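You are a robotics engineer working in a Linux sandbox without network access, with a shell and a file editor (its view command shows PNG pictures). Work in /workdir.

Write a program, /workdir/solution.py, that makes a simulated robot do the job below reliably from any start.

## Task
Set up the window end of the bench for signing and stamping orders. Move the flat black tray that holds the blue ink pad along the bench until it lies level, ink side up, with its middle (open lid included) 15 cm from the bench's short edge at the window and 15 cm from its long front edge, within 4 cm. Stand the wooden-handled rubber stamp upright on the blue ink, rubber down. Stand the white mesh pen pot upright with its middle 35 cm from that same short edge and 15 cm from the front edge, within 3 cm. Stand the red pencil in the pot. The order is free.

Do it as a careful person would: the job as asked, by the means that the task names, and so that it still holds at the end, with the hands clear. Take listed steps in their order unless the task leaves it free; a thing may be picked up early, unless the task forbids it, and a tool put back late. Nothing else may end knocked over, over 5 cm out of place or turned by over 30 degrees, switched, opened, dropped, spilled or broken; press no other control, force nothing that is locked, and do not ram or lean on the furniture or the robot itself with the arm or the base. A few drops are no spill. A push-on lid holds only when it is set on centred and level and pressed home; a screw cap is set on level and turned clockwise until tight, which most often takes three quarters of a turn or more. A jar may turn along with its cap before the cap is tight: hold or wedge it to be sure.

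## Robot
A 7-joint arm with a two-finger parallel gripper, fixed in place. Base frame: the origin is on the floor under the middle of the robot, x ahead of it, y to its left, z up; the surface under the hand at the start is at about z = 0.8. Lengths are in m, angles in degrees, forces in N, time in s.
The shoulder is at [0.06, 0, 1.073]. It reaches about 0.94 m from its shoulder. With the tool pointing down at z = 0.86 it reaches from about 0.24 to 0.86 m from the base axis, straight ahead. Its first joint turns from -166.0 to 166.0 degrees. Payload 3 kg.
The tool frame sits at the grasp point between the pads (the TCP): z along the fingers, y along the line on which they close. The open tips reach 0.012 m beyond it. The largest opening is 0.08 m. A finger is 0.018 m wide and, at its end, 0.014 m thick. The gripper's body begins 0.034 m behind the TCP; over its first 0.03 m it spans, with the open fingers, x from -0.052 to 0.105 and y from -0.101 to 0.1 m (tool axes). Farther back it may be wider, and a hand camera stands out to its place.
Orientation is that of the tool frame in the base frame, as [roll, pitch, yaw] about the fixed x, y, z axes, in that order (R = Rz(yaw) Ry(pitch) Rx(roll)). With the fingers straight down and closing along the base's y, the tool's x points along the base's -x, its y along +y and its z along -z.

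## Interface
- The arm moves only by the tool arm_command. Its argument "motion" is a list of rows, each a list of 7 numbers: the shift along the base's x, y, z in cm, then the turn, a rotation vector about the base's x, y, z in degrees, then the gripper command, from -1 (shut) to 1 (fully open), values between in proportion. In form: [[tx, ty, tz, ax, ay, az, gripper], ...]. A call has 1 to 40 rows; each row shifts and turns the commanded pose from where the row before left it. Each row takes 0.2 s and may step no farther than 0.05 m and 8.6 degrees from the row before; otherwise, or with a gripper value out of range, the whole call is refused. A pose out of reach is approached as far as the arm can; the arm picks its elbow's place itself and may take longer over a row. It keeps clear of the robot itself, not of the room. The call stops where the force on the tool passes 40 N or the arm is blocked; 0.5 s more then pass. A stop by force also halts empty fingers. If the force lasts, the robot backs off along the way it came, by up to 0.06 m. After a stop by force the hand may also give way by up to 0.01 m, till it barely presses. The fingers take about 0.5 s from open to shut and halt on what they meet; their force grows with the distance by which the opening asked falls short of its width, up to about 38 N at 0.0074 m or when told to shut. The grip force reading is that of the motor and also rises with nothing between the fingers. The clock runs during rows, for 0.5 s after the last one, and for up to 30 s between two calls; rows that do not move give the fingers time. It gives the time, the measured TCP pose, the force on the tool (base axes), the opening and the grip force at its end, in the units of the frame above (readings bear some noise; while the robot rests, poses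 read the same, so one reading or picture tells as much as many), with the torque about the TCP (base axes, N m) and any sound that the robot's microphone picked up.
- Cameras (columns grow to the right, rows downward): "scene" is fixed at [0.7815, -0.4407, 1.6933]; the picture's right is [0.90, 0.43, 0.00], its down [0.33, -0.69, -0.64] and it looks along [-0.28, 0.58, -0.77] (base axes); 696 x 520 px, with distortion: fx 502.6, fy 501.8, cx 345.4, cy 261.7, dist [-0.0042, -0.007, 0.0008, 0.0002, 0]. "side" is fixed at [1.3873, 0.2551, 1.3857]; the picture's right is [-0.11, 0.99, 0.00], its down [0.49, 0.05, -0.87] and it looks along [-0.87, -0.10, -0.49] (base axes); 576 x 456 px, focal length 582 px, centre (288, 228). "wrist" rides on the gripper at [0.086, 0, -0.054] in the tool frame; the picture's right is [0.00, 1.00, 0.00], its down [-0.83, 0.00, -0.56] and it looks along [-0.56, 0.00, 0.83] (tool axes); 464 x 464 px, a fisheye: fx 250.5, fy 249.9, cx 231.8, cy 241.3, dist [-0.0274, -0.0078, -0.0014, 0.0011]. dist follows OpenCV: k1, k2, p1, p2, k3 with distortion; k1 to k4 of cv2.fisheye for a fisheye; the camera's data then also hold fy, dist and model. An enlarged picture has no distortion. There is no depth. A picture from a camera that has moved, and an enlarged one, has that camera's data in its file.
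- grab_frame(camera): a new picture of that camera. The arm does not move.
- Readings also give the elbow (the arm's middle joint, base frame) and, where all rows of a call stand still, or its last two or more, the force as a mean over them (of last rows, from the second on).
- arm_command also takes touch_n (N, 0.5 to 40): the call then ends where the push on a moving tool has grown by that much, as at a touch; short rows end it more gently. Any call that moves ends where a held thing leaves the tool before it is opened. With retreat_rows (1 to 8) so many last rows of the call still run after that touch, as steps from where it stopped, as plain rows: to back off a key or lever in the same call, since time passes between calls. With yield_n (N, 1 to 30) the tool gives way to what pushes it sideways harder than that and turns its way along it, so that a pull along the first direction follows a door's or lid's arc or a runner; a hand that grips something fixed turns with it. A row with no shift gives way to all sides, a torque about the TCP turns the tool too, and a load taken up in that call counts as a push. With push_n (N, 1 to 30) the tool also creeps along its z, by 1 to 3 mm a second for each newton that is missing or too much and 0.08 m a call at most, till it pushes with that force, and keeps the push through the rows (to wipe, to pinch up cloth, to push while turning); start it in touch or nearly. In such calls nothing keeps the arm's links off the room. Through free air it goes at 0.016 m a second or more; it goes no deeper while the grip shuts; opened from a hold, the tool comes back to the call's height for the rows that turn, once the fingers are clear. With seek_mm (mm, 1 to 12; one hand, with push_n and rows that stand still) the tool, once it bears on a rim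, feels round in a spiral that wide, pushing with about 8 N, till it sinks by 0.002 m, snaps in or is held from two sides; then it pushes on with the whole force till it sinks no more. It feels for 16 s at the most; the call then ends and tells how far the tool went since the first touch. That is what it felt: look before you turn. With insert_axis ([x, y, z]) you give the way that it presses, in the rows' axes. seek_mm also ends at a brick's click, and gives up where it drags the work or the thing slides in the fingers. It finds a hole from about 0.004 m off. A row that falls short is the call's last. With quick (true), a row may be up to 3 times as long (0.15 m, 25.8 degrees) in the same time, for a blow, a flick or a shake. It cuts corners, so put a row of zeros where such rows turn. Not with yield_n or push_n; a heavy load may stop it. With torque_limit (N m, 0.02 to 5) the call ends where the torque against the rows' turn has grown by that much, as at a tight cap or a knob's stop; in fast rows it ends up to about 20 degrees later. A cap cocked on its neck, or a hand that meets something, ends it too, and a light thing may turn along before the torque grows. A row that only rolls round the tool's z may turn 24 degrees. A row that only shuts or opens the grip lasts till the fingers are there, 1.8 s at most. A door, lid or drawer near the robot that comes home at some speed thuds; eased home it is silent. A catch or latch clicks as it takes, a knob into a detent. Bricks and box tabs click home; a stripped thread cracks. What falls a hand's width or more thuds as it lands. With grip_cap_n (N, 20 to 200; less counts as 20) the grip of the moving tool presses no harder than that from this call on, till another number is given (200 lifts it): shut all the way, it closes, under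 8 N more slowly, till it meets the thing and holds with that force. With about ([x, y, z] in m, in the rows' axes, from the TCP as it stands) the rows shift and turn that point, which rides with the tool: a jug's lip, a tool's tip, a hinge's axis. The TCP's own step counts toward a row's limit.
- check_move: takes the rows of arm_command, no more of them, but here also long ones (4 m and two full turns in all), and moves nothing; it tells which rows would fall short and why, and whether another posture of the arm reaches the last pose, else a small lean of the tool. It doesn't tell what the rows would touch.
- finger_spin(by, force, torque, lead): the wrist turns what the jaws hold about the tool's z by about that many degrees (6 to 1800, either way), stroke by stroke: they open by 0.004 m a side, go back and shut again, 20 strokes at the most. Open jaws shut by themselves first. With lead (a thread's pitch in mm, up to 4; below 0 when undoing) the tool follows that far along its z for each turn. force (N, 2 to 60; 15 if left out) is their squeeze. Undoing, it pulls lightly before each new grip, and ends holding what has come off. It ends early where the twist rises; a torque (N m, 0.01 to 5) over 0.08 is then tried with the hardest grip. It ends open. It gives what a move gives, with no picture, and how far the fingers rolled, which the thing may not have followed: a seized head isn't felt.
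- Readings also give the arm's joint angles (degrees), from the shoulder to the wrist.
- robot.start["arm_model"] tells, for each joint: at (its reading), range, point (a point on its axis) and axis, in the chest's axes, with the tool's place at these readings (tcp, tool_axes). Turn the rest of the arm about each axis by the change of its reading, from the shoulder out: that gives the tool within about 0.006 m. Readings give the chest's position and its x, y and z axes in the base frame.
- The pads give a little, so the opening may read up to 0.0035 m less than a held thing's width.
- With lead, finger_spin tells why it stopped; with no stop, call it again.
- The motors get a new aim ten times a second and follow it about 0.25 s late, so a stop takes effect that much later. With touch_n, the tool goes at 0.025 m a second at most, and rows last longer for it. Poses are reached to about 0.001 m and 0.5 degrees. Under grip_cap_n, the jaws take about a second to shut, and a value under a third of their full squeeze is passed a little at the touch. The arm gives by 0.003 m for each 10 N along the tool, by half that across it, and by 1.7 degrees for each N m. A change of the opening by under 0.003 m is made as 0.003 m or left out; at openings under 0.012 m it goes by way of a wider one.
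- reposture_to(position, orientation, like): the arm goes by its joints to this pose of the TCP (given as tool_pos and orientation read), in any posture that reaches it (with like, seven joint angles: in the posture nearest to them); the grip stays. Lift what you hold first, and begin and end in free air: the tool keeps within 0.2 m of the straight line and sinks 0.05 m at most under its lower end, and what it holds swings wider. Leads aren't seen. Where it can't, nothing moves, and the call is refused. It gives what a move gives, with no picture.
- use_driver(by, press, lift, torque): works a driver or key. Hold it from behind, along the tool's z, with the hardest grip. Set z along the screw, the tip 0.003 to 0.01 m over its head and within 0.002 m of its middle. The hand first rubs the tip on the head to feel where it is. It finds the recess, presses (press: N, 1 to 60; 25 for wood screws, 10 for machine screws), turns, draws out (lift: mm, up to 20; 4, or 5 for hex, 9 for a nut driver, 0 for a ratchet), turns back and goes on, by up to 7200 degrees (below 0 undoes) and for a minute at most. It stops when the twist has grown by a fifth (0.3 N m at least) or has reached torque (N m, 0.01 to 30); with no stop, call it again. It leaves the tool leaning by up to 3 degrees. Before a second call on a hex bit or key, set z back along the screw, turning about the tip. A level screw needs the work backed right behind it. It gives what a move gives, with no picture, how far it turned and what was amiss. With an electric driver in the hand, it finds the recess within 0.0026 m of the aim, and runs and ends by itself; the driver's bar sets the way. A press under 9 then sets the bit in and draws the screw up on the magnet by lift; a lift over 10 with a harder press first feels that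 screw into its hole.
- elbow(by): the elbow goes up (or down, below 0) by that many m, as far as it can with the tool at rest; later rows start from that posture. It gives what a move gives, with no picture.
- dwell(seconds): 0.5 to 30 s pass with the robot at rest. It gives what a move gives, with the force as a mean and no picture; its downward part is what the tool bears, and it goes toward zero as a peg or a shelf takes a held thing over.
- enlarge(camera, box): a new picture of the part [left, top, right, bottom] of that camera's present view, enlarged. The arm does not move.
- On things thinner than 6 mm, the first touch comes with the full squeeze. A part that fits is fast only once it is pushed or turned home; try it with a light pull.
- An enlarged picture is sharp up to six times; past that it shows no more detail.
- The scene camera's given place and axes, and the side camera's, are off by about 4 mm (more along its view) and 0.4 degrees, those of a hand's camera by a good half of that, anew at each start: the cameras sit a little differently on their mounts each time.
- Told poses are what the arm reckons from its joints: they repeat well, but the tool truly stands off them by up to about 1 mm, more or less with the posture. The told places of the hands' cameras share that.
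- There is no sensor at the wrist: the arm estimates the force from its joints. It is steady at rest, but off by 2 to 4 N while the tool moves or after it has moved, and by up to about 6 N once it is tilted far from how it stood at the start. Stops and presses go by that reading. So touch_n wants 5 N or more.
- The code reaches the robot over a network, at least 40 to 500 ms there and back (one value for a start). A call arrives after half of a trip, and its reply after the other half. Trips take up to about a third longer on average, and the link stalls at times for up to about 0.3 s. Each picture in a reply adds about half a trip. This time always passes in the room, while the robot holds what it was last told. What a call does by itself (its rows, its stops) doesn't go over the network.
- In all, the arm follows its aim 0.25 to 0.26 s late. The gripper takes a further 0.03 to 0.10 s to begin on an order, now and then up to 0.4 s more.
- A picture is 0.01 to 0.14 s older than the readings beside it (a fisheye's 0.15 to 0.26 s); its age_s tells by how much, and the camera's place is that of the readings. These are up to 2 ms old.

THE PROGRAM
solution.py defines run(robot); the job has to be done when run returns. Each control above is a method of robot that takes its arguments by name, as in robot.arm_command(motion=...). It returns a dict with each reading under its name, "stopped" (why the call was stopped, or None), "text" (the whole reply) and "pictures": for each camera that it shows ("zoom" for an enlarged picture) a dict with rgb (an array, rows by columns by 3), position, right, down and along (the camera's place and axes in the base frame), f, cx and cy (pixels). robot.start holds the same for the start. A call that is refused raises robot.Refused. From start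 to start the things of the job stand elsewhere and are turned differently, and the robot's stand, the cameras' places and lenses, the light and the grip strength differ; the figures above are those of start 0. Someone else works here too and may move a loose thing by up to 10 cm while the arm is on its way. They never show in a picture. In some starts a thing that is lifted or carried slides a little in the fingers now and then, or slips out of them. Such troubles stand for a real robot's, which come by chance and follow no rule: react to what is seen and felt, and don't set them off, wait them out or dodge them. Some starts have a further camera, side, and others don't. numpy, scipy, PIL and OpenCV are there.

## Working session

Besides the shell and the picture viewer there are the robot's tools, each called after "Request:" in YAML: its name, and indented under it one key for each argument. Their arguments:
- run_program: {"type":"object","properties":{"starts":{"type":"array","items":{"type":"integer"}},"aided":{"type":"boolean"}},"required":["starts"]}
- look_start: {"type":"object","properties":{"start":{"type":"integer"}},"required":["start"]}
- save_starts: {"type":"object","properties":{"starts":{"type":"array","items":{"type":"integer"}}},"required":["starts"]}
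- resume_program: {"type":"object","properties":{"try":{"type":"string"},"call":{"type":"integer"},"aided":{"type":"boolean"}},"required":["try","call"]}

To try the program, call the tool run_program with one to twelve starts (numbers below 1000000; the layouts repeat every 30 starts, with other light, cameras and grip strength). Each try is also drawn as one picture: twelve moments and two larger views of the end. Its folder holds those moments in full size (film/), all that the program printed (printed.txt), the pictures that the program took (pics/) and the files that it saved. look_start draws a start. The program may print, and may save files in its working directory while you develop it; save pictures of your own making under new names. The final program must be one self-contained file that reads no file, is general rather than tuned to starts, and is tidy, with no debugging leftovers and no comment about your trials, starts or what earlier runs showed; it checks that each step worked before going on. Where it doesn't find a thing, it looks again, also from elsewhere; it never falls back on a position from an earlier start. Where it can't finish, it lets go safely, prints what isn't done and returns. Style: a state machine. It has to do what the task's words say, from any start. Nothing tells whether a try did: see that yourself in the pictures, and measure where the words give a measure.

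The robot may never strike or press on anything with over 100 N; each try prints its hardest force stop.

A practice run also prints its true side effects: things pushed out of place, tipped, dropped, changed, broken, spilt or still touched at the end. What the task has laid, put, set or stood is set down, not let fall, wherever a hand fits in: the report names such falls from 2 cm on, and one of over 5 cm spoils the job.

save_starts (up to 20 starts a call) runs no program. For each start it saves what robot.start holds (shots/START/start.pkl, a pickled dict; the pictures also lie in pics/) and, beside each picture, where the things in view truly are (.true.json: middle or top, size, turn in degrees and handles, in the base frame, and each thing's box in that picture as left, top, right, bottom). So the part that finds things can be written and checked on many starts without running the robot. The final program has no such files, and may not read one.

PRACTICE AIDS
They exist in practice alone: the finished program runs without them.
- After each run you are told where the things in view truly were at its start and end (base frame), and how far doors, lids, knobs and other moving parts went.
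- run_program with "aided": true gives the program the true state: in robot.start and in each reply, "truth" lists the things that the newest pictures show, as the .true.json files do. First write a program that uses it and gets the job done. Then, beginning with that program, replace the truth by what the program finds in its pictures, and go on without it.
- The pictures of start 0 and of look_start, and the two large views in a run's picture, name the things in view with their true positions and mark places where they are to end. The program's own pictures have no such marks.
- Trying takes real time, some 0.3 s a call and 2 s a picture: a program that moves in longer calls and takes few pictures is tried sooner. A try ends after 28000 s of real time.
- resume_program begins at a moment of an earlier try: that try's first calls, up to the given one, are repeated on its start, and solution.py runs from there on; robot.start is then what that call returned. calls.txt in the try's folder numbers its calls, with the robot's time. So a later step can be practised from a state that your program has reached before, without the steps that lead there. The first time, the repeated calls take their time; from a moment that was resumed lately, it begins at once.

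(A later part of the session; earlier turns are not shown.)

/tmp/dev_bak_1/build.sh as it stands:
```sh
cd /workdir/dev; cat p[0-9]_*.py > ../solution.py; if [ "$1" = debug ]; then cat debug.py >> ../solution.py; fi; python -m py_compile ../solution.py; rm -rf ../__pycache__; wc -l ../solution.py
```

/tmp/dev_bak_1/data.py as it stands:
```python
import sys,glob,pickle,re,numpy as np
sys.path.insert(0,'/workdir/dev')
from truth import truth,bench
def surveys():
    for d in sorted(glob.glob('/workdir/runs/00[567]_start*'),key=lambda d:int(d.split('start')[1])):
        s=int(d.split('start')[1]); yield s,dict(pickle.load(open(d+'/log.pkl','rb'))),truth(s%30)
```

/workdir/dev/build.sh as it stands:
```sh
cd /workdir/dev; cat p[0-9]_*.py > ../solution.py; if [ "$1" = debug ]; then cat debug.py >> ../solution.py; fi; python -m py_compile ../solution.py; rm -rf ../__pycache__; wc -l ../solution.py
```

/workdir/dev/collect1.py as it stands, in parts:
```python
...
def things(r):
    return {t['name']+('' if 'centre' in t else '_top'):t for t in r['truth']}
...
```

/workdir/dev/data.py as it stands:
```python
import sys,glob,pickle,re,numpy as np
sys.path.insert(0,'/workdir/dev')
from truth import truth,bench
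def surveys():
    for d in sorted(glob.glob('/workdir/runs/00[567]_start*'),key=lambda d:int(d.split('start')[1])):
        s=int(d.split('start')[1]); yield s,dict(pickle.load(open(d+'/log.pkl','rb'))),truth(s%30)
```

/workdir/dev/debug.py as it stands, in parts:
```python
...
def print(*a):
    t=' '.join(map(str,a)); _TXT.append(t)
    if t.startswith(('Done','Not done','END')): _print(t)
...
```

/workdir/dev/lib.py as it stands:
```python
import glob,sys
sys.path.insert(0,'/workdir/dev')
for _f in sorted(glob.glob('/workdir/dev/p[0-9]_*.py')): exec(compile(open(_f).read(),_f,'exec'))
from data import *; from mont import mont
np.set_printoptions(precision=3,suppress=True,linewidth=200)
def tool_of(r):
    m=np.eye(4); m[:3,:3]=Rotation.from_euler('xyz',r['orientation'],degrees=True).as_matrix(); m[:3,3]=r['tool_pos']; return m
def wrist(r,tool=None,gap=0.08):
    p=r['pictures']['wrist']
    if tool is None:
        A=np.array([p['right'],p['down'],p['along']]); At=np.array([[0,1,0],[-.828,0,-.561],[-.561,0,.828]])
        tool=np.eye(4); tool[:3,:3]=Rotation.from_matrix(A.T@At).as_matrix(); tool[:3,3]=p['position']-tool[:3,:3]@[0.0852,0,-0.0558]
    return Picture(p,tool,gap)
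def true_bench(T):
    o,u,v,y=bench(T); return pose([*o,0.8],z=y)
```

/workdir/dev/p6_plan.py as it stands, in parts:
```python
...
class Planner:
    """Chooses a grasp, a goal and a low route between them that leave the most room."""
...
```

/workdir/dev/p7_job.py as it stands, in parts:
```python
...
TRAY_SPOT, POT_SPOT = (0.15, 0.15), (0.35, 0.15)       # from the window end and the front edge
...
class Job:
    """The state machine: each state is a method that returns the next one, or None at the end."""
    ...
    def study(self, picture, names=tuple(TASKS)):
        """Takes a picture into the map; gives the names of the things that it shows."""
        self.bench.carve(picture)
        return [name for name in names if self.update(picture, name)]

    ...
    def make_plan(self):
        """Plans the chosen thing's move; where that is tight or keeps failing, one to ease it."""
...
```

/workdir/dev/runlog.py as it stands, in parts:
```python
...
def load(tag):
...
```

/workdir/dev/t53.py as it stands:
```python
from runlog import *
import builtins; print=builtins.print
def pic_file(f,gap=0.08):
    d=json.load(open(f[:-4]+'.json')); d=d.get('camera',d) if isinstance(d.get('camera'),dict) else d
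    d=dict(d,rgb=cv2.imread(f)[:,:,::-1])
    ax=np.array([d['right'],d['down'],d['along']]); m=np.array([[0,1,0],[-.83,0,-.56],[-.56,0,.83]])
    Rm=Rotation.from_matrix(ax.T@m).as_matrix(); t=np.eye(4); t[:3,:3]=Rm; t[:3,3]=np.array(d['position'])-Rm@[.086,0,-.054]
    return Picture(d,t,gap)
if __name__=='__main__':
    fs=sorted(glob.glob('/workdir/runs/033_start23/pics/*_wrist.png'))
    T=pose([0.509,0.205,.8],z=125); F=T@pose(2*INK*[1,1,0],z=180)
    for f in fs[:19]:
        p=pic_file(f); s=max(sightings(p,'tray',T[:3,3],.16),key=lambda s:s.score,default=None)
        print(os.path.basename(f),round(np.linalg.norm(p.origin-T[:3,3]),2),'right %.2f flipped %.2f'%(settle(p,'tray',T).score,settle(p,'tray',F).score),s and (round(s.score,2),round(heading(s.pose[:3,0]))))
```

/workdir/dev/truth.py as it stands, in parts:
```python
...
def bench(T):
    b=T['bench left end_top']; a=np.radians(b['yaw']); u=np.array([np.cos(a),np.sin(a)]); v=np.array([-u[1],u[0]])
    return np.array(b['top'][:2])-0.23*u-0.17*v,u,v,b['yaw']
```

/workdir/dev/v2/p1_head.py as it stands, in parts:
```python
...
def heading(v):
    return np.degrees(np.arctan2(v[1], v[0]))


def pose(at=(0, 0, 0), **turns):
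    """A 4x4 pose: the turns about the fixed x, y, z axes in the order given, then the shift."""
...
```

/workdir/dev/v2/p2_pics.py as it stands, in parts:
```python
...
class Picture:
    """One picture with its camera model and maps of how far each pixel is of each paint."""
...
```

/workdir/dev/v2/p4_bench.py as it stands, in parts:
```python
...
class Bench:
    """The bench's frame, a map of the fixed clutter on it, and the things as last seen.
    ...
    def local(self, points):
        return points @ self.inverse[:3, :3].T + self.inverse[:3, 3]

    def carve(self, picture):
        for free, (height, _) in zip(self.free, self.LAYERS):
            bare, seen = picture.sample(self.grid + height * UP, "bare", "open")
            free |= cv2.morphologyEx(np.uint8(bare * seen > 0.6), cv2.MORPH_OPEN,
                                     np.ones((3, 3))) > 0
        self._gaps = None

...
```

View /workdir/dev/m178.png

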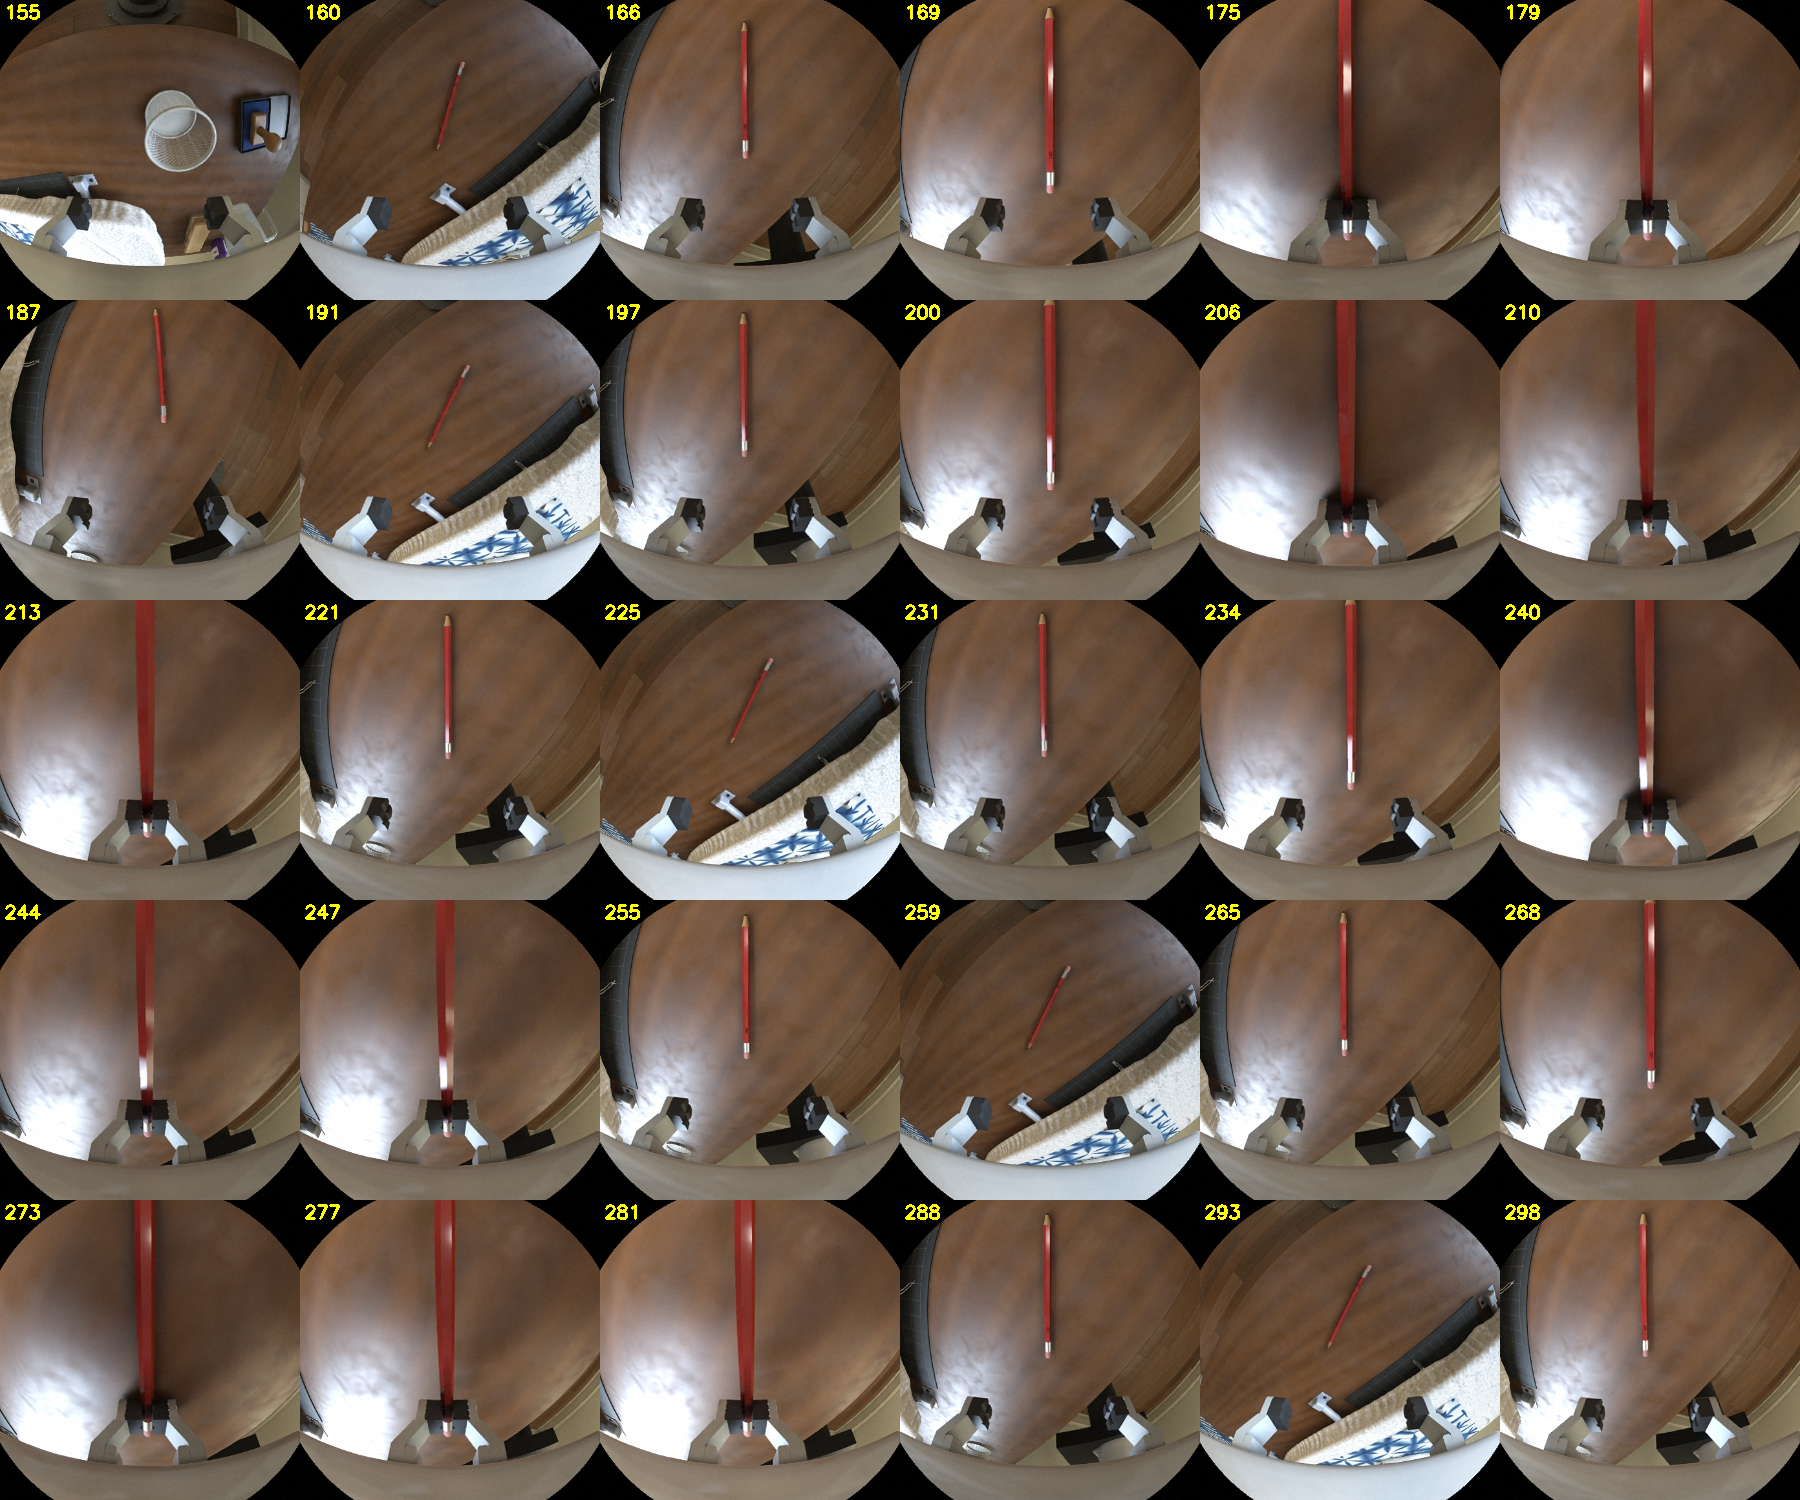

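```bash
cd /workdir && sh dev/build.sh && md5sum solution.py && sh dev/build.sh debug && sed -n '560,800p' dev/final_v4.py
```

```text
1713 ../solution.py
9f49fa6088760b31a7d4631b4de05709  solution.py
1789 ../solution.py
    shape, found = SHAPES[name], []
    for rest in shape.rests:
        mark = apply(rest.pose, rest.mark[None])[0]
        for centre in blobs(picture, shape, floor + mark[2], near, radius, count):
            thing = max((pose(centre, z=yaw) @ shifted(rest.pose, -mark) for yaw in rest.yaws),
                        key=Closeup(picture, shape, centre).score)
            found.append(settle(picture, name, thing))
    return found


def pencil_in_pot(pot, azimuth, lean, end, foot):
    """The pencil with one end on the pot's floor, so far off its middle, leaning the other way."""
    return (pose(pot[:3, 3], z=azimuth) @ pose((foot, 0, 0.006), y=90 - lean)
            @ pose((-PENCIL_HALF, 0, 0), z=90 - 90 * end))


def sight_pencil_in_pot(picture, pot):
    closeup = Closeup(picture, SHAPES["pencil"], pot[:3, 3] + 0.075 * UP, 160)
    azimuth, end = max(itertools.product(range(0, 360, 6), (1, -1)), key=lambda c: closeup.score(
        pencil_in_pot(pot, c[0], 35, c[1], 0.033)))

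    def place(change):
        aside = pose((0, np.clip(change[3], -0.015, 0.015), 0))
        return pencil_in_pot(pot, azimuth + change[0], np.clip(35 + change[1], 5, 42), end,
                             np.clip(0.033 + change[2], -0.03, 0.04)) @ aside

    found = refine(closeup.score, place, np.array([3, 3, 0.003, 0.002]))
    return found._replace(score=found.score / THROUGH_MESH)


def red_end(picture, tool):
    """How far round the camera sees the held pencil's red go, as an angle from the tool's z."""
    angles = np.arange(-40, 25, 0.25)
    out, aside = np.meshgrid(np.radians(angles), np.linspace(-0.04, 0.04, 9), indexing="ij")
    rays = np.dstack([np.sin(out), aside, np.cos(out)]) @ tool[:3, :3].T
    red, seen = picture.sample(picture.origin + rays, "red", "open")
    return angles[np.argmax(np.cumsum((red.max(1) - 0.5) * (seen.min(1) > 0.9)))]


def swung_hold(hold, eye, before, after):
    """The hold on a pencil that has swung about the grip, its red end seen at two angles.

    The work is done in the plane in which it swings, in the tool's (z, x).
    """
    middle, axis = np.linalg.inv(hold)[[2, 0]][:, [3, 0]].T
    axis, eye = axis * np.sign(axis[1]), eye[[2, 0]]
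    pinch = middle - axis * middle[1] / axis[1]
    before, after = pose(z=before)[:2, 0], pose(z=after)[:2, 0]
    length = np.linalg.solve(np.column_stack([axis, -before]), eye - pinch)[0]
    nearest = eye + after * ((pinch - eye) @ after) - pinch
    now = nearest + after * np.sqrt(max(length ** 2 - nearest @ nearest, 0))
    pivot = pose((pinch[1], 0, pinch[0]))
    return hold @ pivot @ pose(y=heading(axis) - heading(now)) @ np.linalg.inv(pivot)


# ---------------------------------------------------------------- free room

class Bench:
    """The bench's frame, a map of the fixed clutter on it, and the things as last seen.

    A cell of the map counts as taken until some picture has shown bare wood through it.
    """

    CELL, START = 0.005, -0.1
    LAYERS = ((0.015, 0.035), (0.11, 0.15))            # probed at a height, taken to reach another

    def __init__(self, frame, free_spots):
        self.frame, self.inverse = frame, np.linalg.inv(frame)
        self.grid = level_grid(frame, np.arange(self.START, 1.5, self.CELL),
                               np.arange(self.START, 0.7, self.CELL))
        self.free = np.zeros((len(self.LAYERS), *self.grid.shape[:2]), bool)
        self.free[:, :, self.local(self.grid[0])[:, 1] < 0.02] = True
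        for spot in free_spots:
            self.free[:, np.linalg.norm(self.grid - self.at(*spot), axis=-1) < 0.13] = True
        self.things = {}
        self._gaps = None

    def at(self, along, across, height=0.0):
        return apply(self.frame, np.array([[along, across, height]]))[0]

    def local(self, points):
        return points @ self.inverse[:3, :3].T + self.inverse[:3, 3]

    def carve(self, picture):
        for free, (height, _) in zip(self.free, self.LAYERS):
            bare, seen = picture.sample(self.grid + height * UP, "bare", "open")
            free |= cv2.morphologyEx(np.uint8(bare * seen > 0.6), cv2.MORPH_OPEN,
                                     np.ones((3, 3))) > 0
        self._gaps = None

    def note(self, name, thing):
        """Records a thing's pose; no fixed clutter can be where it stands."""
        self.things[name] = thing
        for free, (height, _) in zip(self.free, self.LAYERS):
            free |= self.distance_to(name, self.grid + min(height, 0.09) * UP) < 0.015
        self._gaps = None

    def riders(self, name):
        """The things that rest on or in a thing."""
        level = self.things[name][2, 3] + 0.004
        return [n for n, thing in self.things.items() if n != name and thing[2, 3] > level + 0.001
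                and self.distance_to(name, np.append(thing[:2, 3], level)) < 0]

    def shift(self, name, thing):
        """Moves a thing, and with it what it carries."""
        change = thing @ np.linalg.inv(self.things[name])
        for n in [name, *self.riders(name)]:
            self.things[n] = change @ self.things[n]

    def distance_to(self, name, points):
        inverse = np.linalg.inv(self.things[name])
        points = points @ inverse[:3, :3].T + inverse[:3, 3]
        if name == "pot":
            return prism_distance(np.hypot(points[..., 0], points[..., 1]) - POT_RADIUS,
                                  np.abs(points[..., 2] - POT_HEIGHT / 2) - POT_HEIGHT / 2)
        return np.min([box_distance(points, *box) for box in SHAPES[name].boxes], axis=0)

    def room(self, points, skip=()):
        """The distance from points to the wall, the clutter and the things not skipped."""
        if self._gaps is None:
            taken = [ndimage.binary_opening(~free, np.ones((3, 3))) for free in self.free]
            self._gaps = [self.CELL * (ndimage.distance_transform_edt(~t)
                                       - ndimage.distance_transform_edt(t)) for t in taken]
        along, across, height = np.moveaxis(self.local(points), -1, 0)
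        cell = tuple(np.clip(np.round((v - self.START) / self.CELL).astype(int), 0, n - 1)
                     for v, n in zip((along, across), self.grid.shape))
        room = along.copy()
        for gaps, (_, top) in zip(self._gaps, self.LAYERS):
            room = np.minimum(room, prism_distance(gaps[cell] - self.CELL / 2, height - top))
        for name, thing in self.things.items():
            if name not in skip:
                close = np.abs(points - thing[:3, 3]).max(-1) < 0.15
                room[close] = np.minimum(room[close], self.distance_to(name, points[close]))
        return room

    def hand_room(self, tools, gaps, skip=()):
        """The least room around the hand at each of several poses."""
        fingers = apply(tools, finger_points(gaps))
        body = apply(tools, HAND_POINTS)
        return np.min([self.room(fingers, skip).min(-1), self.room(body, skip).min(-1),
                       body[..., 2].min(-1) - BENCH_Z + 0.005], axis=0)

    def thing_room(self, name, poses, skip=()):
        """The least room around a thing, and what it carries, at each of several poses."""
        load = [name, *(n for n in self.riders(name) if n not in skip)]
        points = np.vstack([apply(np.linalg.inv(self.things[name]) @ self.things[n],
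                                  box_points(SHAPES[n].boxes, 0.02)) for n in load])
        return self.room(apply(poses, points), (*load, *skip)).min(-1)


# ---------------------------------------------------------------- the arm

OPEN = 0.08
TRAVEL_Z = BENCH_Z + 0.21
TOUCH_N = 6
GENTLE_GRIP_N, FULL_GRIP_N = 20, 200


class Setback(Exception):
    """A step did not go as planned."""


def fingers_down(at, camera_heading):
    return pose(at, x=180, z=camera_heading)


def backed(tools, by):
    return shifted(tools, -by * tools[..., :3, 2])


def turn_between(start, end):
    """The shorter turn about the vertical that lines up the closing axes of two tool poses."""
    return wrap(heading(end[:3, 1]) - heading(start[:3, 1]))


def line(start, end, turn=None, step=0.04):
    """The poses after start on a straight way to end, which turns so far about the vertical."""
    turn = turn_between(start, end) if turn is None else turn
    shift = end[:3, 3] - start[:3, 3]
    tip = Rotation.from_matrix((pose(z=-turn) @ end)[:3, :3] @ start[:3, :3].T).as_rotvec()
    count = 1 + int(max(np.linalg.norm(shift) / step,
                        (abs(turn) + np.degrees(np.linalg.norm(tip))) / 7))
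    share = np.arange(1, count + 1)[:, None] / count
    turns = Rotation.from_rotvec(share * np.radians(turn) * UP) * Rotation.from_rotvec(share * tip)
    poses = np.tile(np.eye(4), (count, 1, 1))
    poses[:, :3, :3] = turns.as_matrix() @ start[:3, :3]
    poses[:, :3, 3] = start[:3, 3] + share * shift
    return poses


class Chain:
    """The arm's kinematics, solved with the elbow straight above the line to the wrist."""

    def __init__(self, start):
        model = start["arm_model"]
        chest, origin = np.array(start["chest axes"]), np.array(start["chest position"])
        self.zero, self.limits = np.array(model["at"]), np.array(model["range"])
        self.points = model["point"] @ chest + origin
        self.axes = np.array([unit(axis) for axis in model["axis"] @ chest])
        self.tcp = model["tcp"] @ chest + origin
        self.turned = Rotation.from_matrix((model["tool_axes"] @ chest).T).as_matrix()
        self.shoulder = self.points[0]

    def within_reach(self, point, most=0.73):
        out = (point - self.shoulder) * [1, 1, 0]
        return point + unit(out) * (np.clip(np.linalg.norm(out), 0.38, most) - np.linalg.norm(out))

    def aloft(self, tool):
        """The upright pose at travelling height that belongs to a pose."""
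        point = np.append(tool[:2, 3], max(tool[2, 3], TRAVEL_Z))
        return fingers_down(self.within_reach(point, 0.77), heading(tool[:3, 1]) + 90)

    def _forward(self, joints):
        turn, shift = np.tile(np.eye(3), (len(joints), 1, 1)), np.zeros((len(joints), 3))
        axes, points = [], []
        for angles, axis, point in zip((joints - self.zero).T, self.axes, self.points):
            axes.append(turn @ axis)
            points.append(turn @ point + shift)
            turn = turn @ Rotation.from_rotvec(np.outer(angles, axis), degrees=True).as_matrix()
            shift = points[-1] - turn @ point
        return turn @ self.tcp + shift, turn @ self.turned, np.stack(axes, 1), np.stack(points, 1)

    def solve(self, tools):
        """The joint angles for poses, and by how much they miss."""
        places, turns = tools[:, :3, 3], tools[:, :3, :3]
        joints = np.tile([0.0, 20, 0, 115, 0, 45, 0], (len(tools), 1))
        joints[:, 0] = heading((places - 0.2 * turns[:, :, 2] - self.shoulder).T)
        left = np.swapaxes(self._forward(joints)[1], 1, 2) @ turns
        joints[:, 6] = heading([left[:, 0, 0] + left[:, 1, 1], left[:, 1, 0] - left[:, 0, 1]])
        for _ in range(16):
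            tcp, turned, axes, points = self._forward(joints)
            askew = Rotation.from_matrix(turns @ np.swapaxes(turned, 1, 2)).as_rotvec()
            miss = np.concatenate([3 * (places - tcp), askew], 1)
            effect = np.concatenate([3 * np.cross(axes, tcp[:, None] - points), axes], 2)
            effect[:, 2] = 0
            change = effect @ np.linalg.solve(
                np.swapaxes(effect, 1, 2) @ effect + 2e-3 * np.eye(6), miss[..., None])
            change /= np.maximum(1, np.abs(change).max(1, keepdims=True) / 0.35)
            joints += np.degrees(change[..., 0])
        middle = self.limits[6].mean()
        joints[:, 6] = middle + wrap(joints[:, 6] - middle)
```

Request:
run_program:
  starts: [178]

```text
start 178: the program ran to its end; ended at 308 s after 184 calls; force stops 0; side effects: none; picture: runs/062_start178/film.png
truly, at the start (base frame, m): ink pad middle [0.487, 0.166, 0.808], turned 52.0 degrees; bench left end top [0.255, 0.523, 0.8], turned -45.0 degrees; rubber stamp middle [0.338, 0.611, 0.839], turned -173.0 degrees; ink pad top [0.516, 0.144, 0.814], turned 52.0 degrees; pen pot middle [0.636, 0.184, 0.849], turned -45.0 degrees; pencil middle [0.709, 0.049, 0.804], turned -11.0 degrees; measuring jug middle [0.368, 0.792, 0.872], turned 155.0 degrees
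truly, at the end (base frame, m): ink pad middle [0.188, 0.56, 0.808], turned 60.0 degrees; bench left end top [0.255, 0.523, 0.8], turned -45.0 degrees; rubber stamp middle [0.222, 0.542, 0.853], turned -120.0 degrees; ink pad top [0.22, 0.543, 0.814], turned 60.0 degrees; pen pot middle [0.333, 0.416, 0.849], turned -45.0 degrees; pencil middle [0.322, 0.427, 0.874], turned -43.0 degrees; measuring jug middle [0.368, 0.792, 0.872], turned 155.0 degrees; wooden clapper middle [0.516, 0.757, 0.822], turned 48.0 degrees
truly, parts that move: water mist bottle trigger turns from 0 (shut) to 20 (open) degrees: -0 at the start, -0 to -0 on the way, -0 at the end
Done.
END t 307.2 tries {'tray': 1, 'stamp': 1, 'pot': 2, 'pencil': 1} cpu 21
```

```bash
cd /workdir && cat runs/061_start178/pics/160_wrist.json | head -60; cat dev/runlog.py; cat dev/t65.py | head -80; sed -n '800,922p' dev/final_v4.py; grep -n "ROOMY\b.*=\|TIGHT.*=" dev/final_v4.py | head
```

```text
{"position": [0.6247, 0.0409, 1.0759], "right": [-0.0735, 0.9973, 0.001], "down": [0.8254, 0.0603, 0.5613], "along": [0.5598, 0.0422, -0.8276], "f": 250.5, "cx": 231.8, "cy": 241.3, "fy": 249.9, "dist": [-0.0274, -0.0078, -0.0014, 0.0011], "model": "fisheye", "age_s": 0.262}from lib import *
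import pickle,os,json
NM={'tray':'ink pad','stamp':'rubber stamp','pot':'pen pot','pencil':'pencil'}
def load(tag):
    run=sorted(glob.glob(f'/workdir/runs/{tag}*'))[0]
    D=pickle.load(open(run+'/log.pkl','rb')); files=sorted(glob.glob(run+'/pics/*.json'),key=lambda f:int(os.path.basename(f).split('_')[0]))
    metas=[(f,json.load(open(f))) for f in files]; out=[]; k=0
    for e in D['log']:
        for c,p in e['cams'].items():
            if e['n']==0 and os.path.exists(run+f'/pics/000_{c}.json'): f=run+f'/pics/000_{c}.json'
            else:
                while not(metas[k][0].endswith(f'_{c}.json') and '/000_' not in metas[k][0]): k+=1
                f=metas[k][0]; k+=1
            out.append(dict(e,cam=c,data=p,file=f[:-5]+'.png'))
    return D,out
def pic(e):
    d=dict(e['data'],rgb=cv2.imread(e['file'])[:,:,::-1])
    return Picture(d,e['tool'],e['gap']) if e['cam']=='wrist' and e['tool'] is not None else Picture(d)
def truth(e,name):
    for t in e['truth'] or []:
        if t['name']==NM[name]: return t
def draw(e,things=None,crop=None):
    P=pic(e); im=cv2.imread(e['file']); S=2; im=cv2.resize(im,None,fx=S,fy=S,interpolation=cv2.INTER_CUBIC)
    for n,p in (things or []):
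        for paint,pts in SHAPES[n].parts:
            px=P.project(apply(p,pts)[None])[0]
            if (px>-50).all(): cv2.polylines(im,[cv2.convexHull(np.int32((px+.5)*S))],True,(0,255,0),1)
    cv2.putText(im,f"{e['n']} {e['state']} {e['name']}",(5,30),0,1,(0,255,255),2); return im
if __name__=='__main__':
    D,L=load(sys.argv[1]); a,b=int(sys.argv[2]),int(sys.argv[3])
    ims=[draw(e,list((e['things'] or {}).items()) if len(sys.argv)>6 else None) for e in L if a<=e['n']<=b]
    cv2.imwrite('/workdir/m1.png',mont(ims,int(sys.argv[4]),int(sys.argv[5]))); print(len(ims))
import os; os.environ['OMP_NUM_THREADS']='1'; os.environ['OPENBLAS_NUM_THREADS']='1'
from t53 import *
import multiprocessing as mp
from collections import Counter
# re-finding of each thing without a prior pose, in review / check / inspect pictures
def one(tag):
    D,L=load(tag); out=Counter(); bad=[]
    for e in L:
        if e['cam']!='wrist' or e['state'] not in('review','check','search'): continue
        t=truth(e,'tray'); s=truth(e,'stamp')
        if not t: continue
        T=pose([*t['centre'][:2],.8],z=t['yaw'])
        if np.linalg.norm(np.array(e['data']['position'])-T[:3,3])>.42: continue
        loaded=bool(s and s['centre'][2]>.85 and s['centre'][2]<.856)
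        if not loaded: continue
        p=pic(e); r=settle(p,'tray',T).score
        if r<SURE: out['hidden']+=1; continue
        b=max(sightings(p,'tray',T[:3,3],.2),key=lambda s:s.score,default=None)
        ok=bool(b and b.score>SURE and moved('tray',b.pose,T)<.012); out[ok]+=1
        if not ok: bad.append((tag,e['n'],e['state'],e['name'],round(r,2),b and (round(b.score,2),round(moved('tray',b.pose,T),3))))
    return out,bad
if __name__=='__main__':
    tags=[os.path.basename(d) for d in sorted(glob.glob('/workdir/runs/02[678]_*')+glob.glob('/workdir/runs/038_*'))]
    with mp.Pool(2) as P: R=P.map(one,tags,1)
    print(sum((r[0] for r in R),Counter()))
    for r in R:
        for b in r[1]: print(*b)
        joints[:, 6] = middle + wrap(joints[:, 6] - middle)
        return joints, np.linalg.norm(miss, axis=1)

    def strain(self, tools):
        """How hard poses are on the arm (infinite out of reach), and their joint angles."""
        joints, miss = self.solve(tools)
        spare = np.minimum(joints - self.limits[:, 0], self.limits[:, 1] - joints)
        cost = (2 * ramp(spare[:, 6], 45, 8) ** 3 + 0.4 * ramp(joints[:, 5], 22, 0) ** 2
                + 0.4 * ramp(joints[:, 3], 50, 30) + 0.3 * ramp(np.abs(joints[:, 4]), 50, 100))
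        reached = (miss < 0.004) & (spare.min(1) > 6) & (joints[:, 3] > 30)
        return np.where(reached, cost, np.inf), joints

    def way_strains(self, ways):
        """The most strain on each of several ways; infinite where the joints would jump."""
        ends = np.cumsum([len(way) for way in ways])[:-1]
        strains, joints = [np.split(v, ends) for v in self.strain(np.concatenate(ways))]
        return [strain.max() if np.abs(np.diff(angles, axis=0)).max() < 45 else np.inf
                for strain, angles in zip(strains, joints)]

    @staticmethod
    def wrist_turn(start, end, from_joints, to_joints):
        """The turn between two poses that keeps the last joint within its range."""
        change = to_joints - from_joints
        short = turn_between(start, end)
        return short + 360 * np.round((change[0] - change[6] - short) / 360)


class Arm:
    """The robot's controls, in terms of tool poses."""

    def __init__(self, robot):
        self.robot, self.reading, self.chain = robot, robot.start, Chain(robot.start)
        self.grip = 1.0

    @property
    def tool(self):
        roll, pitch, yaw = self.reading["orientation"]
        return pose(self.reading["tool_pos"], x=roll, y=pitch, z=yaw)

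    @property
    def gap(self):
        return self.reading["finger_gap"]

    def _rows(self, poses):
        poses = np.concatenate([self.tool[None], poses])
        turns = Rotation.from_matrix(poses[1:, :3, :3] @ np.swapaxes(poses[:-1, :3, :3], 1, 2))
        return np.column_stack([100 * np.diff(poses[:, :3, 3], axis=0),
                                turns.as_rotvec(degrees=True),
                                np.full(len(turns), self.grip)]).tolist()

    def _unhindered(self, reading):
        self.reading = reading
        if reading["stopped"]:
            raise Setback(reading["stopped"])

    def follow(self, poses, step=0.04, slack=0.008):
        poses = np.concatenate([line(a, b, step=step) for a, b in zip([self.tool, *poses], poses)])
        for first in range(0, len(poses), 40):
            self._unhindered(self.robot.arm_command(motion=self._rows(poses[first:first + 40])))
        if np.linalg.norm(self.tool[:3, 3] - poses[-1, :3, 3]) > slack:
            raise Setback("the arm fell short")

    def move(self, end, turn=None, step=0.04, slack=0.008):
        self.follow(line(self.tool, end, turn, step), slack=slack)

    def feel_to(self, end, step=0.003):
        """Goes slowly toward a pose until something is touched; gives the way that is left."""
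        self.reading = self.robot.arm_command(
            motion=self._rows(line(self.tool, end, step=step)[:40]), touch_n=TOUCH_N)
        return np.linalg.norm(self.tool[:3, 3] - end[:3, 3])

    def back_off(self, by):
        """Draws the fingers straight back, as far as the arm can."""
        self.move(backed(self.tool, by), step=0.02, slack=by)

    def swing_to(self, end):
        """Moves through free air, turning the way that the wrist can."""
        joints = self.chain.solve(np.array([self.tool, end]))[0]
        joints[0, 6] += 360 * np.round((self.reading["joint angles"][6] - joints[0, 6]) / 360)
        self.move(end, Chain.wrist_turn(self.tool, end, *joints), slack=0.05)

    def centre_elbow(self):
        if abs(self.reading["joint angles"][2]) > 25:
            joints = self.chain.solve(self.tool[None])[0][0]
            self._unhindered(self.robot.reposture_to(
                position=self.reading["tool_pos"], orientation=self.reading["orientation"],
                like=joints.tolist()))

    def open_to(self, width, force=FULL_GRIP_N):
        self.grip = min(width, OPEN) / 0.04 - 1
        self.reading = self.robot.arm_command(motion=[[0, 0, 0, 0, 0, 0, self.grip]],
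                                              grip_cap_n=force)

    def picture(self, camera="wrist"):
        self.reading = self.robot.dwell(seconds=0.5)
        return self.as_picture(self.robot.grab_frame(camera=camera), camera)

    def as_picture(self, reply, camera):
        data = reply["pictures"][camera]
        return Picture(data, self.tool, self.gap) if camera == "wrist" else Picture(data)


# ---------------------------------------------------------------- grasps and routes

# shut: the gap asked at the grasp.  held: the gaps that show a good hold.
# lift: the height at which it is carried.  felt: whether the fingers go down to what it lies on.
# beyond: how far below its goal it is let down if no touch is felt.
Handling = namedtuple("Handling", "shut held lift felt beyond")
HANDLING = {
    "tray": Handling(0.0, (0.0008, 0.007), 0.0, True, 0.0),
    "stamp": Handling(0.021, (0.024, 0.066), 0.033, False, 0.025),
    "pot": Handling(0.0, (0.0015, 0.010), 0.025, False, 0.025),
    "pencil": Handling(0.0, (0.003, 0.010), 0.028, True, 0.001),
}
HOVER, NEAR = 0.11, 0.05                               # how far from a grasp the hand stops to look
ROOMY, TIGHT = 0.011, -0.002                           # the room that a plan should and must have

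WALL_OPENING, PENCIL_OPENING, NARROW_OPENING, WIDE_OPENING = 0.03, 0.06, 0.046, 0.078

# A grasp is the tool's pose in the thing's frame as the open fingers come down, and once shut.
Grasp = namedtuple("Grasp", "pick hold opening cost")
# A goal is a pose for the thing and the way (a vector) from there to where it is let down from.
Goal = namedtuple("Goal", "pose approach cost")
915:ROOMY, TIGHT = 0.011, -0.002                           # the room that a plan should and must have
```

```bash
cd /workdir && cat runs/062_start178/dbg.txt | tail -60; sed -n '95,200p' dev/final_v4.py
```

```text
64 inspect stamp t=104 j=[85, 10, -2, 130, 1, 40, -68]
68 make_plan stamp t=111 j=[79, 24, -16, 94, 7, 63, -4]
   plan stamp cost 0.25 room 17 to [0.19, 0.16, 0.01] tilt 0/0 n 9 cpu 0.5
68 approach stamp t=111 j=[79, 24, -16, 94, 7, 63, -4]
76 grasp stamp t=122 j=[74, 32, -10, 98, 7, 50, -36]
   feel left 0.7 z 0.8563 f [1.0, -0.4, -0.4]
   held gap 0.0304 nominal
   held gap 0.0304 nominal
86 place stamp t=138 j=[72, 18, 1, 124, -1, 38, -77]
   feel left 0.7 z 0.8780 f [-0.8, -1.6, -0.7]
    touch 88 stopped in row 9: the force on the tool changed by as much as was aske [0.0, -1.7, 1.2]
   feel left 25.4 z 0.8704 f [0.0, -1.7, 1.2]
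90 review stamp t=147 j=[73, 9, 0, 122, 0, 49, -77]
   stamp at [0.186, 0.163, 0.014] tilt 0
93 inspect pot t=150 j=[73, 9, 0, 122, 0, 49, -77]
     96 reposture_to None [16.9, 12.0, 0.5, 110.5, 0.1, 58.0, -0.3]
98 make_plan pot t=161 j=[17, 12, 0, 111, 0, 57, 0]
   plan pot cost 0.01 room 59 to [0.35, 0.15, 0.0] tilt 0/0 n 17 cpu 0.3
98 approach pot t=161 j=[17, 12, 0, 111, 0, 57, 0]
   pot at [0.796, 0.198, 0.0] tilt 0
approach (pot): it has moved
106 recover pot t=171 j=[12, 22, 2, 110, -1, 49, -30]
108 inspect pot t=174 j=[12, 21, 2, 109, -1, 51, -30]
112 make_plan pot t=179 j=[14, 17, -2, 104, 1, 60, 0]
   plan pot cost 0.02 room 37 to [0.35, 0.15, 0.0] tilt 0/0 n 19 cpu 0.3
112 approach pot t=179 j=[14, 17, -2, 104, 1, 60, 0]
120 grasp pot t=190 j=[7, 28, 4, 101, -2, 52, -49]
   feel left 0.9 z 0.8838 f [0.5, -1.0, -0.3]
   held gap 0.0027 nominal
   held gap 0.0027 nominal
   held gap 0.0023 nominal
133 place pot t=211 j=[32, 7, 20, 137, -4, 36, -4]
    touch 134 stopped in row 4: the force on the tool changed by as much as was aske [0.4, -0.7, -0.1]
   feel left 12.5 z 0.9045 f [0.4, -0.7, -0.1]
136 review pot t=218 j=[32, -5, 21, 132, 2, 52, -9]
   pot at [0.354, 0.152, 0.0] tilt 0
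139 inspect pencil t=220 j=[32, -4, 21, 132, 2, 52, -8]
142 make_plan pencil t=227 j=[7, 20, -3, 98, 1, 61, -1]
   plan pencil cost 1.21 room 21 to [0.34, 0.15, 0.08] tilt 12/54 n 29 cpu 0.2
142 approach pencil t=227 j=[7, 20, -3, 98, 1, 61, -1]
150 grasp pencil t=242 j=[-3, 22, 9, 127, -19, 21, -146]
    touch 152 stopped in row 16: the force on the tool changed by as much as was ask [-0.7, -0.4, 2.2]
   feel left 6.0 z 0.8140 f [-0.7, -0.4, 2.2]
   held gap 0.0066 nominal
   held gap 0.0066 nominal
   held gap 0.0066 nominal
   held gap 0.0066 nominal
168 place pencil t=271 j=[26, -2, 20, 130, 59, 72, -124]
   feel left 1.4 z 0.9987 f [-0.1, 1.3, 0.8]
   feel left 1.5 z 0.9461 f [-1.2, 0.4, 0.1]
    touch 171 stopped in row 6: the force on the tool changed by as much as was aske [-1.0, 1.0, -0.5]
   feel left 4.3 z 0.9419 f [-1.0, 1.0, -0.5]
173 review pencil t=288 j=[19, 6, 15, 128, 52, 76, -134]
   pencil at [0.328, 0.153, 0.074] tilt 52
176 check pencil t=290 j=[19, 6, 15, 128, 51, 76, -134]
     179 reposture_to None [48.0, -2.6, 17.4, 123.1, 1.2, 59.3, 20.2]
   pencil at [0.341, 0.152, 0.076] tilt 54
184 finish None t=307 j=[43, -6, 19, 127, 2, 59, 97]
Done.
END t 307.2 tries {'tray': 1, 'stamp': 1, 'pot': 2, 'pencil': 1} cpu 21


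# ---------------------------------------------------------------- the hand's shape

TIP = 0.012                                            # the tips reach this far beyond the TCP
HAND_BOXES = [
    ((-0.021, -0.102, -0.070), (0.021, 0.102, -0.034)),    # body, lower half
    ((-0.031, -0.104, -0.125), (0.031, 0.104, -0.070)),    # body, upper half
    ((-0.052, -0.018, -0.083), (-0.021, 0.018, -0.046)),   # box on its back
    ((0.078, -0.015, -0.085), (0.109, 0.015, -0.052)),     # camera
    ((0.031, -0.006, -0.098), (0.078, 0.006, -0.078)),     # camera stalk
    ((-0.045, -0.090, -0.155), (0.045, 0.045, -0.115)),    # flange
    ((-0.060, -0.060, -0.270), (0.060, 0.060, -0.155)),    # wrist
]


def finger_boxes(gap):
    g = gap / 2
    one = [((-0.009, g, -0.008), (0.009, g + 0.014, TIP)),
           ((-0.010, g + 0.008, -0.020), (0.010, g + 0.021, -0.008)),
           ((-0.011, g + 0.010, -0.034), (0.011, g + 0.025, -0.020))]
    return one + [((a[0], -b[1], a[2]), (b[0], -a[1], b[2])) for a, b in one]


def box_points(boxes, step):
    """Points all over the faces of boxes."""
    points = []
    for low, high in boxes:
        axes = [np.linspace(a, b, int(np.ceil((b - a) / step)) + 1) for a, b in zip(low, high)]
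        p = np.array(list(itertools.product(*axes)))
        points.append(p[box_distance(p, low, high) > -1e-6])
    return np.vstack(points)


HAND_POINTS = box_points(HAND_BOXES, 0.025)
FINGER_POINTS = box_points(finger_boxes(0)[:3], 0.03)


def finger_points(gaps):
    """Points on both fingers, at one gap or at each of several."""
    one = FINGER_POINTS + np.multiply.outer(gaps, [[0, 0.5, 0]])
    return np.concatenate([one, one * [1, -1, 1]], axis=-2)


# ---------------------------------------------------------------- pictures

class Picture:
    """One picture with its camera model and maps of how far each pixel is of each paint."""

    def __init__(self, data, tool=None, gap=None):
        self.origin = np.array(data["position"], float)
        self.axes = Rotation.from_matrix([data["right"], data["down"], data["along"]]).as_matrix()
        self.focal = np.array([data["f"], data.get("fy", data["f"])])
        self.centre = np.array([data["cx"], data["cy"]])
        self.dist = np.array(data.get("dist", np.zeros(5)), float)
        self.fisheye = data.get("model") == "fisheye"
        self.on_hand = tool is not None
        rgb = cv2.GaussianBlur(np.asarray(data["rgb"], np.float32), (0, 0), 0.6)
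        self.maps = self._paints(rgb)
        self.maps["open"] = np.ones(rgb.shape[:2], np.float32)
        if self.on_hand:
            self.maps["open"] -= self._hidden_by_hand(tool, gap)

    @staticmethod
    def _paints(rgb):
        log = np.log(rgb + 4)
        redness, warmth = log[..., 0] - log[..., 1], log[..., 0] - log[..., 2]
        green, blue = rgb[..., 1], rgb[..., 2]
        wood = (warmth > 0.45) & (redness < 0.6)
        level = np.median(green[wood]) if wood.any() else np.median(green)
        neutral = ramp(warmth, 0.45, 0.25)
        yellow = (1.25 * green - blue - 0.2 * rgb[..., 0]) / level * ramp(warmth, 0.3, 0.55)
        yellow = cv2.morphologyEx(yellow, cv2.MORPH_CLOSE, np.ones((5, 5)))
        white = neutral * ramp(blue / level, 0.8, 1.8) * ramp(warmth, -0.5, -0.3)
        wood_yellow = np.median(yellow[wood]) if wood.any() else 0.0
        return {
            "log": log,
            "blue": ramp(-warmth, 0.35, 0.75) * ramp((blue - rgb[..., 0]) / level, 0.2, 0.45),
            "red": ramp(redness, 0.45, 0.85),
            "grey": ramp(warmth, 0.55, 0.2),
            "white": cv2.morphologyEx(white, cv2.MORPH_CLOSE, np.ones((5, 5))),
            "tan": ramp(yellow, 0.5 * wood_yellow, wood_yellow + 0.45),
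            "bare": np.maximum(ramp(warmth, 0.3, 0.5), ramp(blue / level, 1.1, 0.9))
                    * ramp(warmth, -0.4, -0.2),
        }

    def _hidden_by_hand(self, tool, gap):
        height, width = self.maps["open"].shape
        pixels = np.stack(np.meshgrid(np.arange(0, width, 4), np.arange(0, height, 4)), -1)
        rays = self.rays(pixels + 1.5) @ tool[:3, :3]
        eye = (self.origin - tool[:3, 3]) @ tool[:3, :3]
        hidden = np.zeros(rays.shape[:2], bool)
        for low, high in HAND_BOXES[:2] + finger_boxes(gap):
            a, b = (np.array(low) - 0.003 - eye) / rays, (np.array(high) + 0.003 - eye) / rays
            hidden |= np.minimum(a, b).max(-1).clip(0) < np.maximum(a, b).min(-1)
        return cv2.resize(np.float32(hidden), (width, height))

    def _fisheye_gain(self, angle):
        return np.polyval([*self.dist[3::-1], 1.0], angle ** 2)

    def rays(self, pixels):
        xy = (pixels - self.centre) / self.focal
        radius = np.linalg.norm(xy, axis=-1, keepdims=True) + 1e-9
        angle = np.arctan(radius)
        if self.fisheye:
            for _ in range(4):
```

Request:
save_starts:
  starts: [178]

```text
shots/178: start.pkl, pics/000_scene.true.json, pics/000_wrist.true.json, pics/000_side.true.json
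```

```bash
cd /workdir/dev && cat lib.py; cat > t70.py <<'E'
import os; os.environ['OMP_NUM_THREADS']='1'
from runlog import *
D,L=load('062_start178')
e=[e for e in L if e['cam']=='wrist' and e['tool'] is not None][3]
def campose(d):
    T=np.eye(4); T[:3,:3]=Rotation.from_matrix(np.array([d['right'],d['down'],d['along']]).T).as_matrix(); T[:3,3]=d['position']; return T
X=np.linalg.inv(campose(e['data']))@e['tool']
start=pickle.load(open('/workdir/shots/178/start.pkl','rb'))
class R:
    Refused=RuntimeError
R.start=start
def build(upto):
    job=Job(R); job.bench=Bench(D['frame'],(TRAY_SPOT,POT_SPOT)); job.planner=Planner(job.bench,job.arm.chain)
    for f in sorted(glob.glob('/workdir/runs/061_start178/pics/*_wrist.json')):
        n=int(os.path.basename(f)[:3])
        if n>upto: break
        d=json.load(open(f)); d['rgb']=cv2.imread(f[:-5]+'.png')[:,:,::-1]
        p=Picture(d,campose(d)@X,0.08)
        job.bench.carve(p)
        if n in (155,160,191,225,259,293) :
            if n==155: job.bench.things.clear()
            job.study(p)
        elif n<50: job.study(p)
    return job
if __name__=='__main__':
  for upto in (160,191,225,259):
    job=build(upto); job.name='pencil'
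    print(upto,{n:job.bench.local(t[:3,3]).round(3).tolist()+[round(heading(t[:3,0]))] for n,t in job.bench.things.items()})
    orig=Planner.pick
    def pick(s,name,goals,skip=()):
        p=orig(s,name,goals,skip)
        print('    pick',name,len(goals),skip,'from',s.bench.local(s.bench.things[name][:3,3]).round(3),round(heading(s.bench.things[name][:3,0])),p and (round(p.cost,2),round(p.room*1000,1),s.bench.local(p.goal.pose[:3,3]).round(3),round(heading(p.goal.pose[:3,0]))))
        return p
    Planner.pick=pick
    job.make_plan(); Planner.pick=orig
    p=job.plan; print('  ->',job.name,round(p.room*1000,1),job.bench.local(p.goal.pose[:3,3]).round(3))
E
echo ok
```

```text
import glob,sys
sys.path.insert(0,'/workdir/dev')
for _f in sorted(glob.glob('/workdir/dev/p[0-9]_*.py')): exec(compile(open(_f).read(),_f,'exec'))
from data import *; from mont import mont
np.set_printoptions(precision=3,suppress=True,linewidth=200)
def tool_of(r):
    m=np.eye(4); m[:3,:3]=Rotation.from_euler('xyz',r['orientation'],degrees=True).as_matrix(); m[:3,3]=r['tool_pos']; return m
def wrist(r,tool=None,gap=0.08):
    p=r['pictures']['wrist']
    if tool is None:
        A=np.array([p['right'],p['down'],p['along']]); At=np.array([[0,1,0],[-.828,0,-.561],[-.561,0,.828]])
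        tool=np.eye(4); tool[:3,:3]=Rotation.from_matrix(A.T@At).as_matrix(); tool[:3,3]=p['position']-tool[:3,:3]@[0.0852,0,-0.0558]
    return Picture(p,tool,gap)
def true_bench(T):
    o,u,v,y=bench(T); return pose([*o,0.8],z=y)
ok
```

```bash
cd /workdir/dev && python t70.py
```

```text
160 {'tray': [0.157, 0.146, 0.0, 60], 'pot': [0.354, 0.151, 0.0, 0], 'pencil': [0.882, 0.16, 0.004, -11]}
    pick pencil 72 () from [0.882 0.16  0.004] -11 (np.float64(1.21), np.float64(21.0), array([0.34 , 0.149, 0.085]), -40)
  -> pencil 21.0 [0.34  0.149 0.085]
191 {'tray': [0.157, 0.146, 0.0, 60], 'pot': [0.354, 0.151, 0.0, 0], 'pencil': [0.832, 0.153, 0.004, -17]}
    pick pencil 72 () from [0.832 0.153 0.004] -17 (np.float64(1.24), np.float64(21.0), array([0.34 , 0.149, 0.085]), -40)
  -> pencil 21.0 [0.34  0.149 0.085]
225 {'tray': [0.157, 0.146, 0.0, 60], 'pot': [0.354, 0.151, 0.0, 0], 'pencil': [0.83, 0.157, 0.004, -17]}
    pick pencil 72 () from [0.83  0.157 0.004] -17 (np.float64(1.22), np.float64(21.0), array([0.34 , 0.149, 0.085]), -40)
  -> pencil 21.0 [0.34  0.149 0.085]
259 {'tray': [0.157, 0.146, 0.0, 60], 'pot': [0.354, 0.151, 0.0, 0], 'pencil': [0.829, 0.159, 0.004, -17]}
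    pick pencil 72 () from [0.829 0.159 0.004] -17 (np.float64(1.22), np.float64(21.0), array([0.34 , 0.149, 0.085]), -40)
  -> pencil 21.0 [0.34  0.149 0.085]
```

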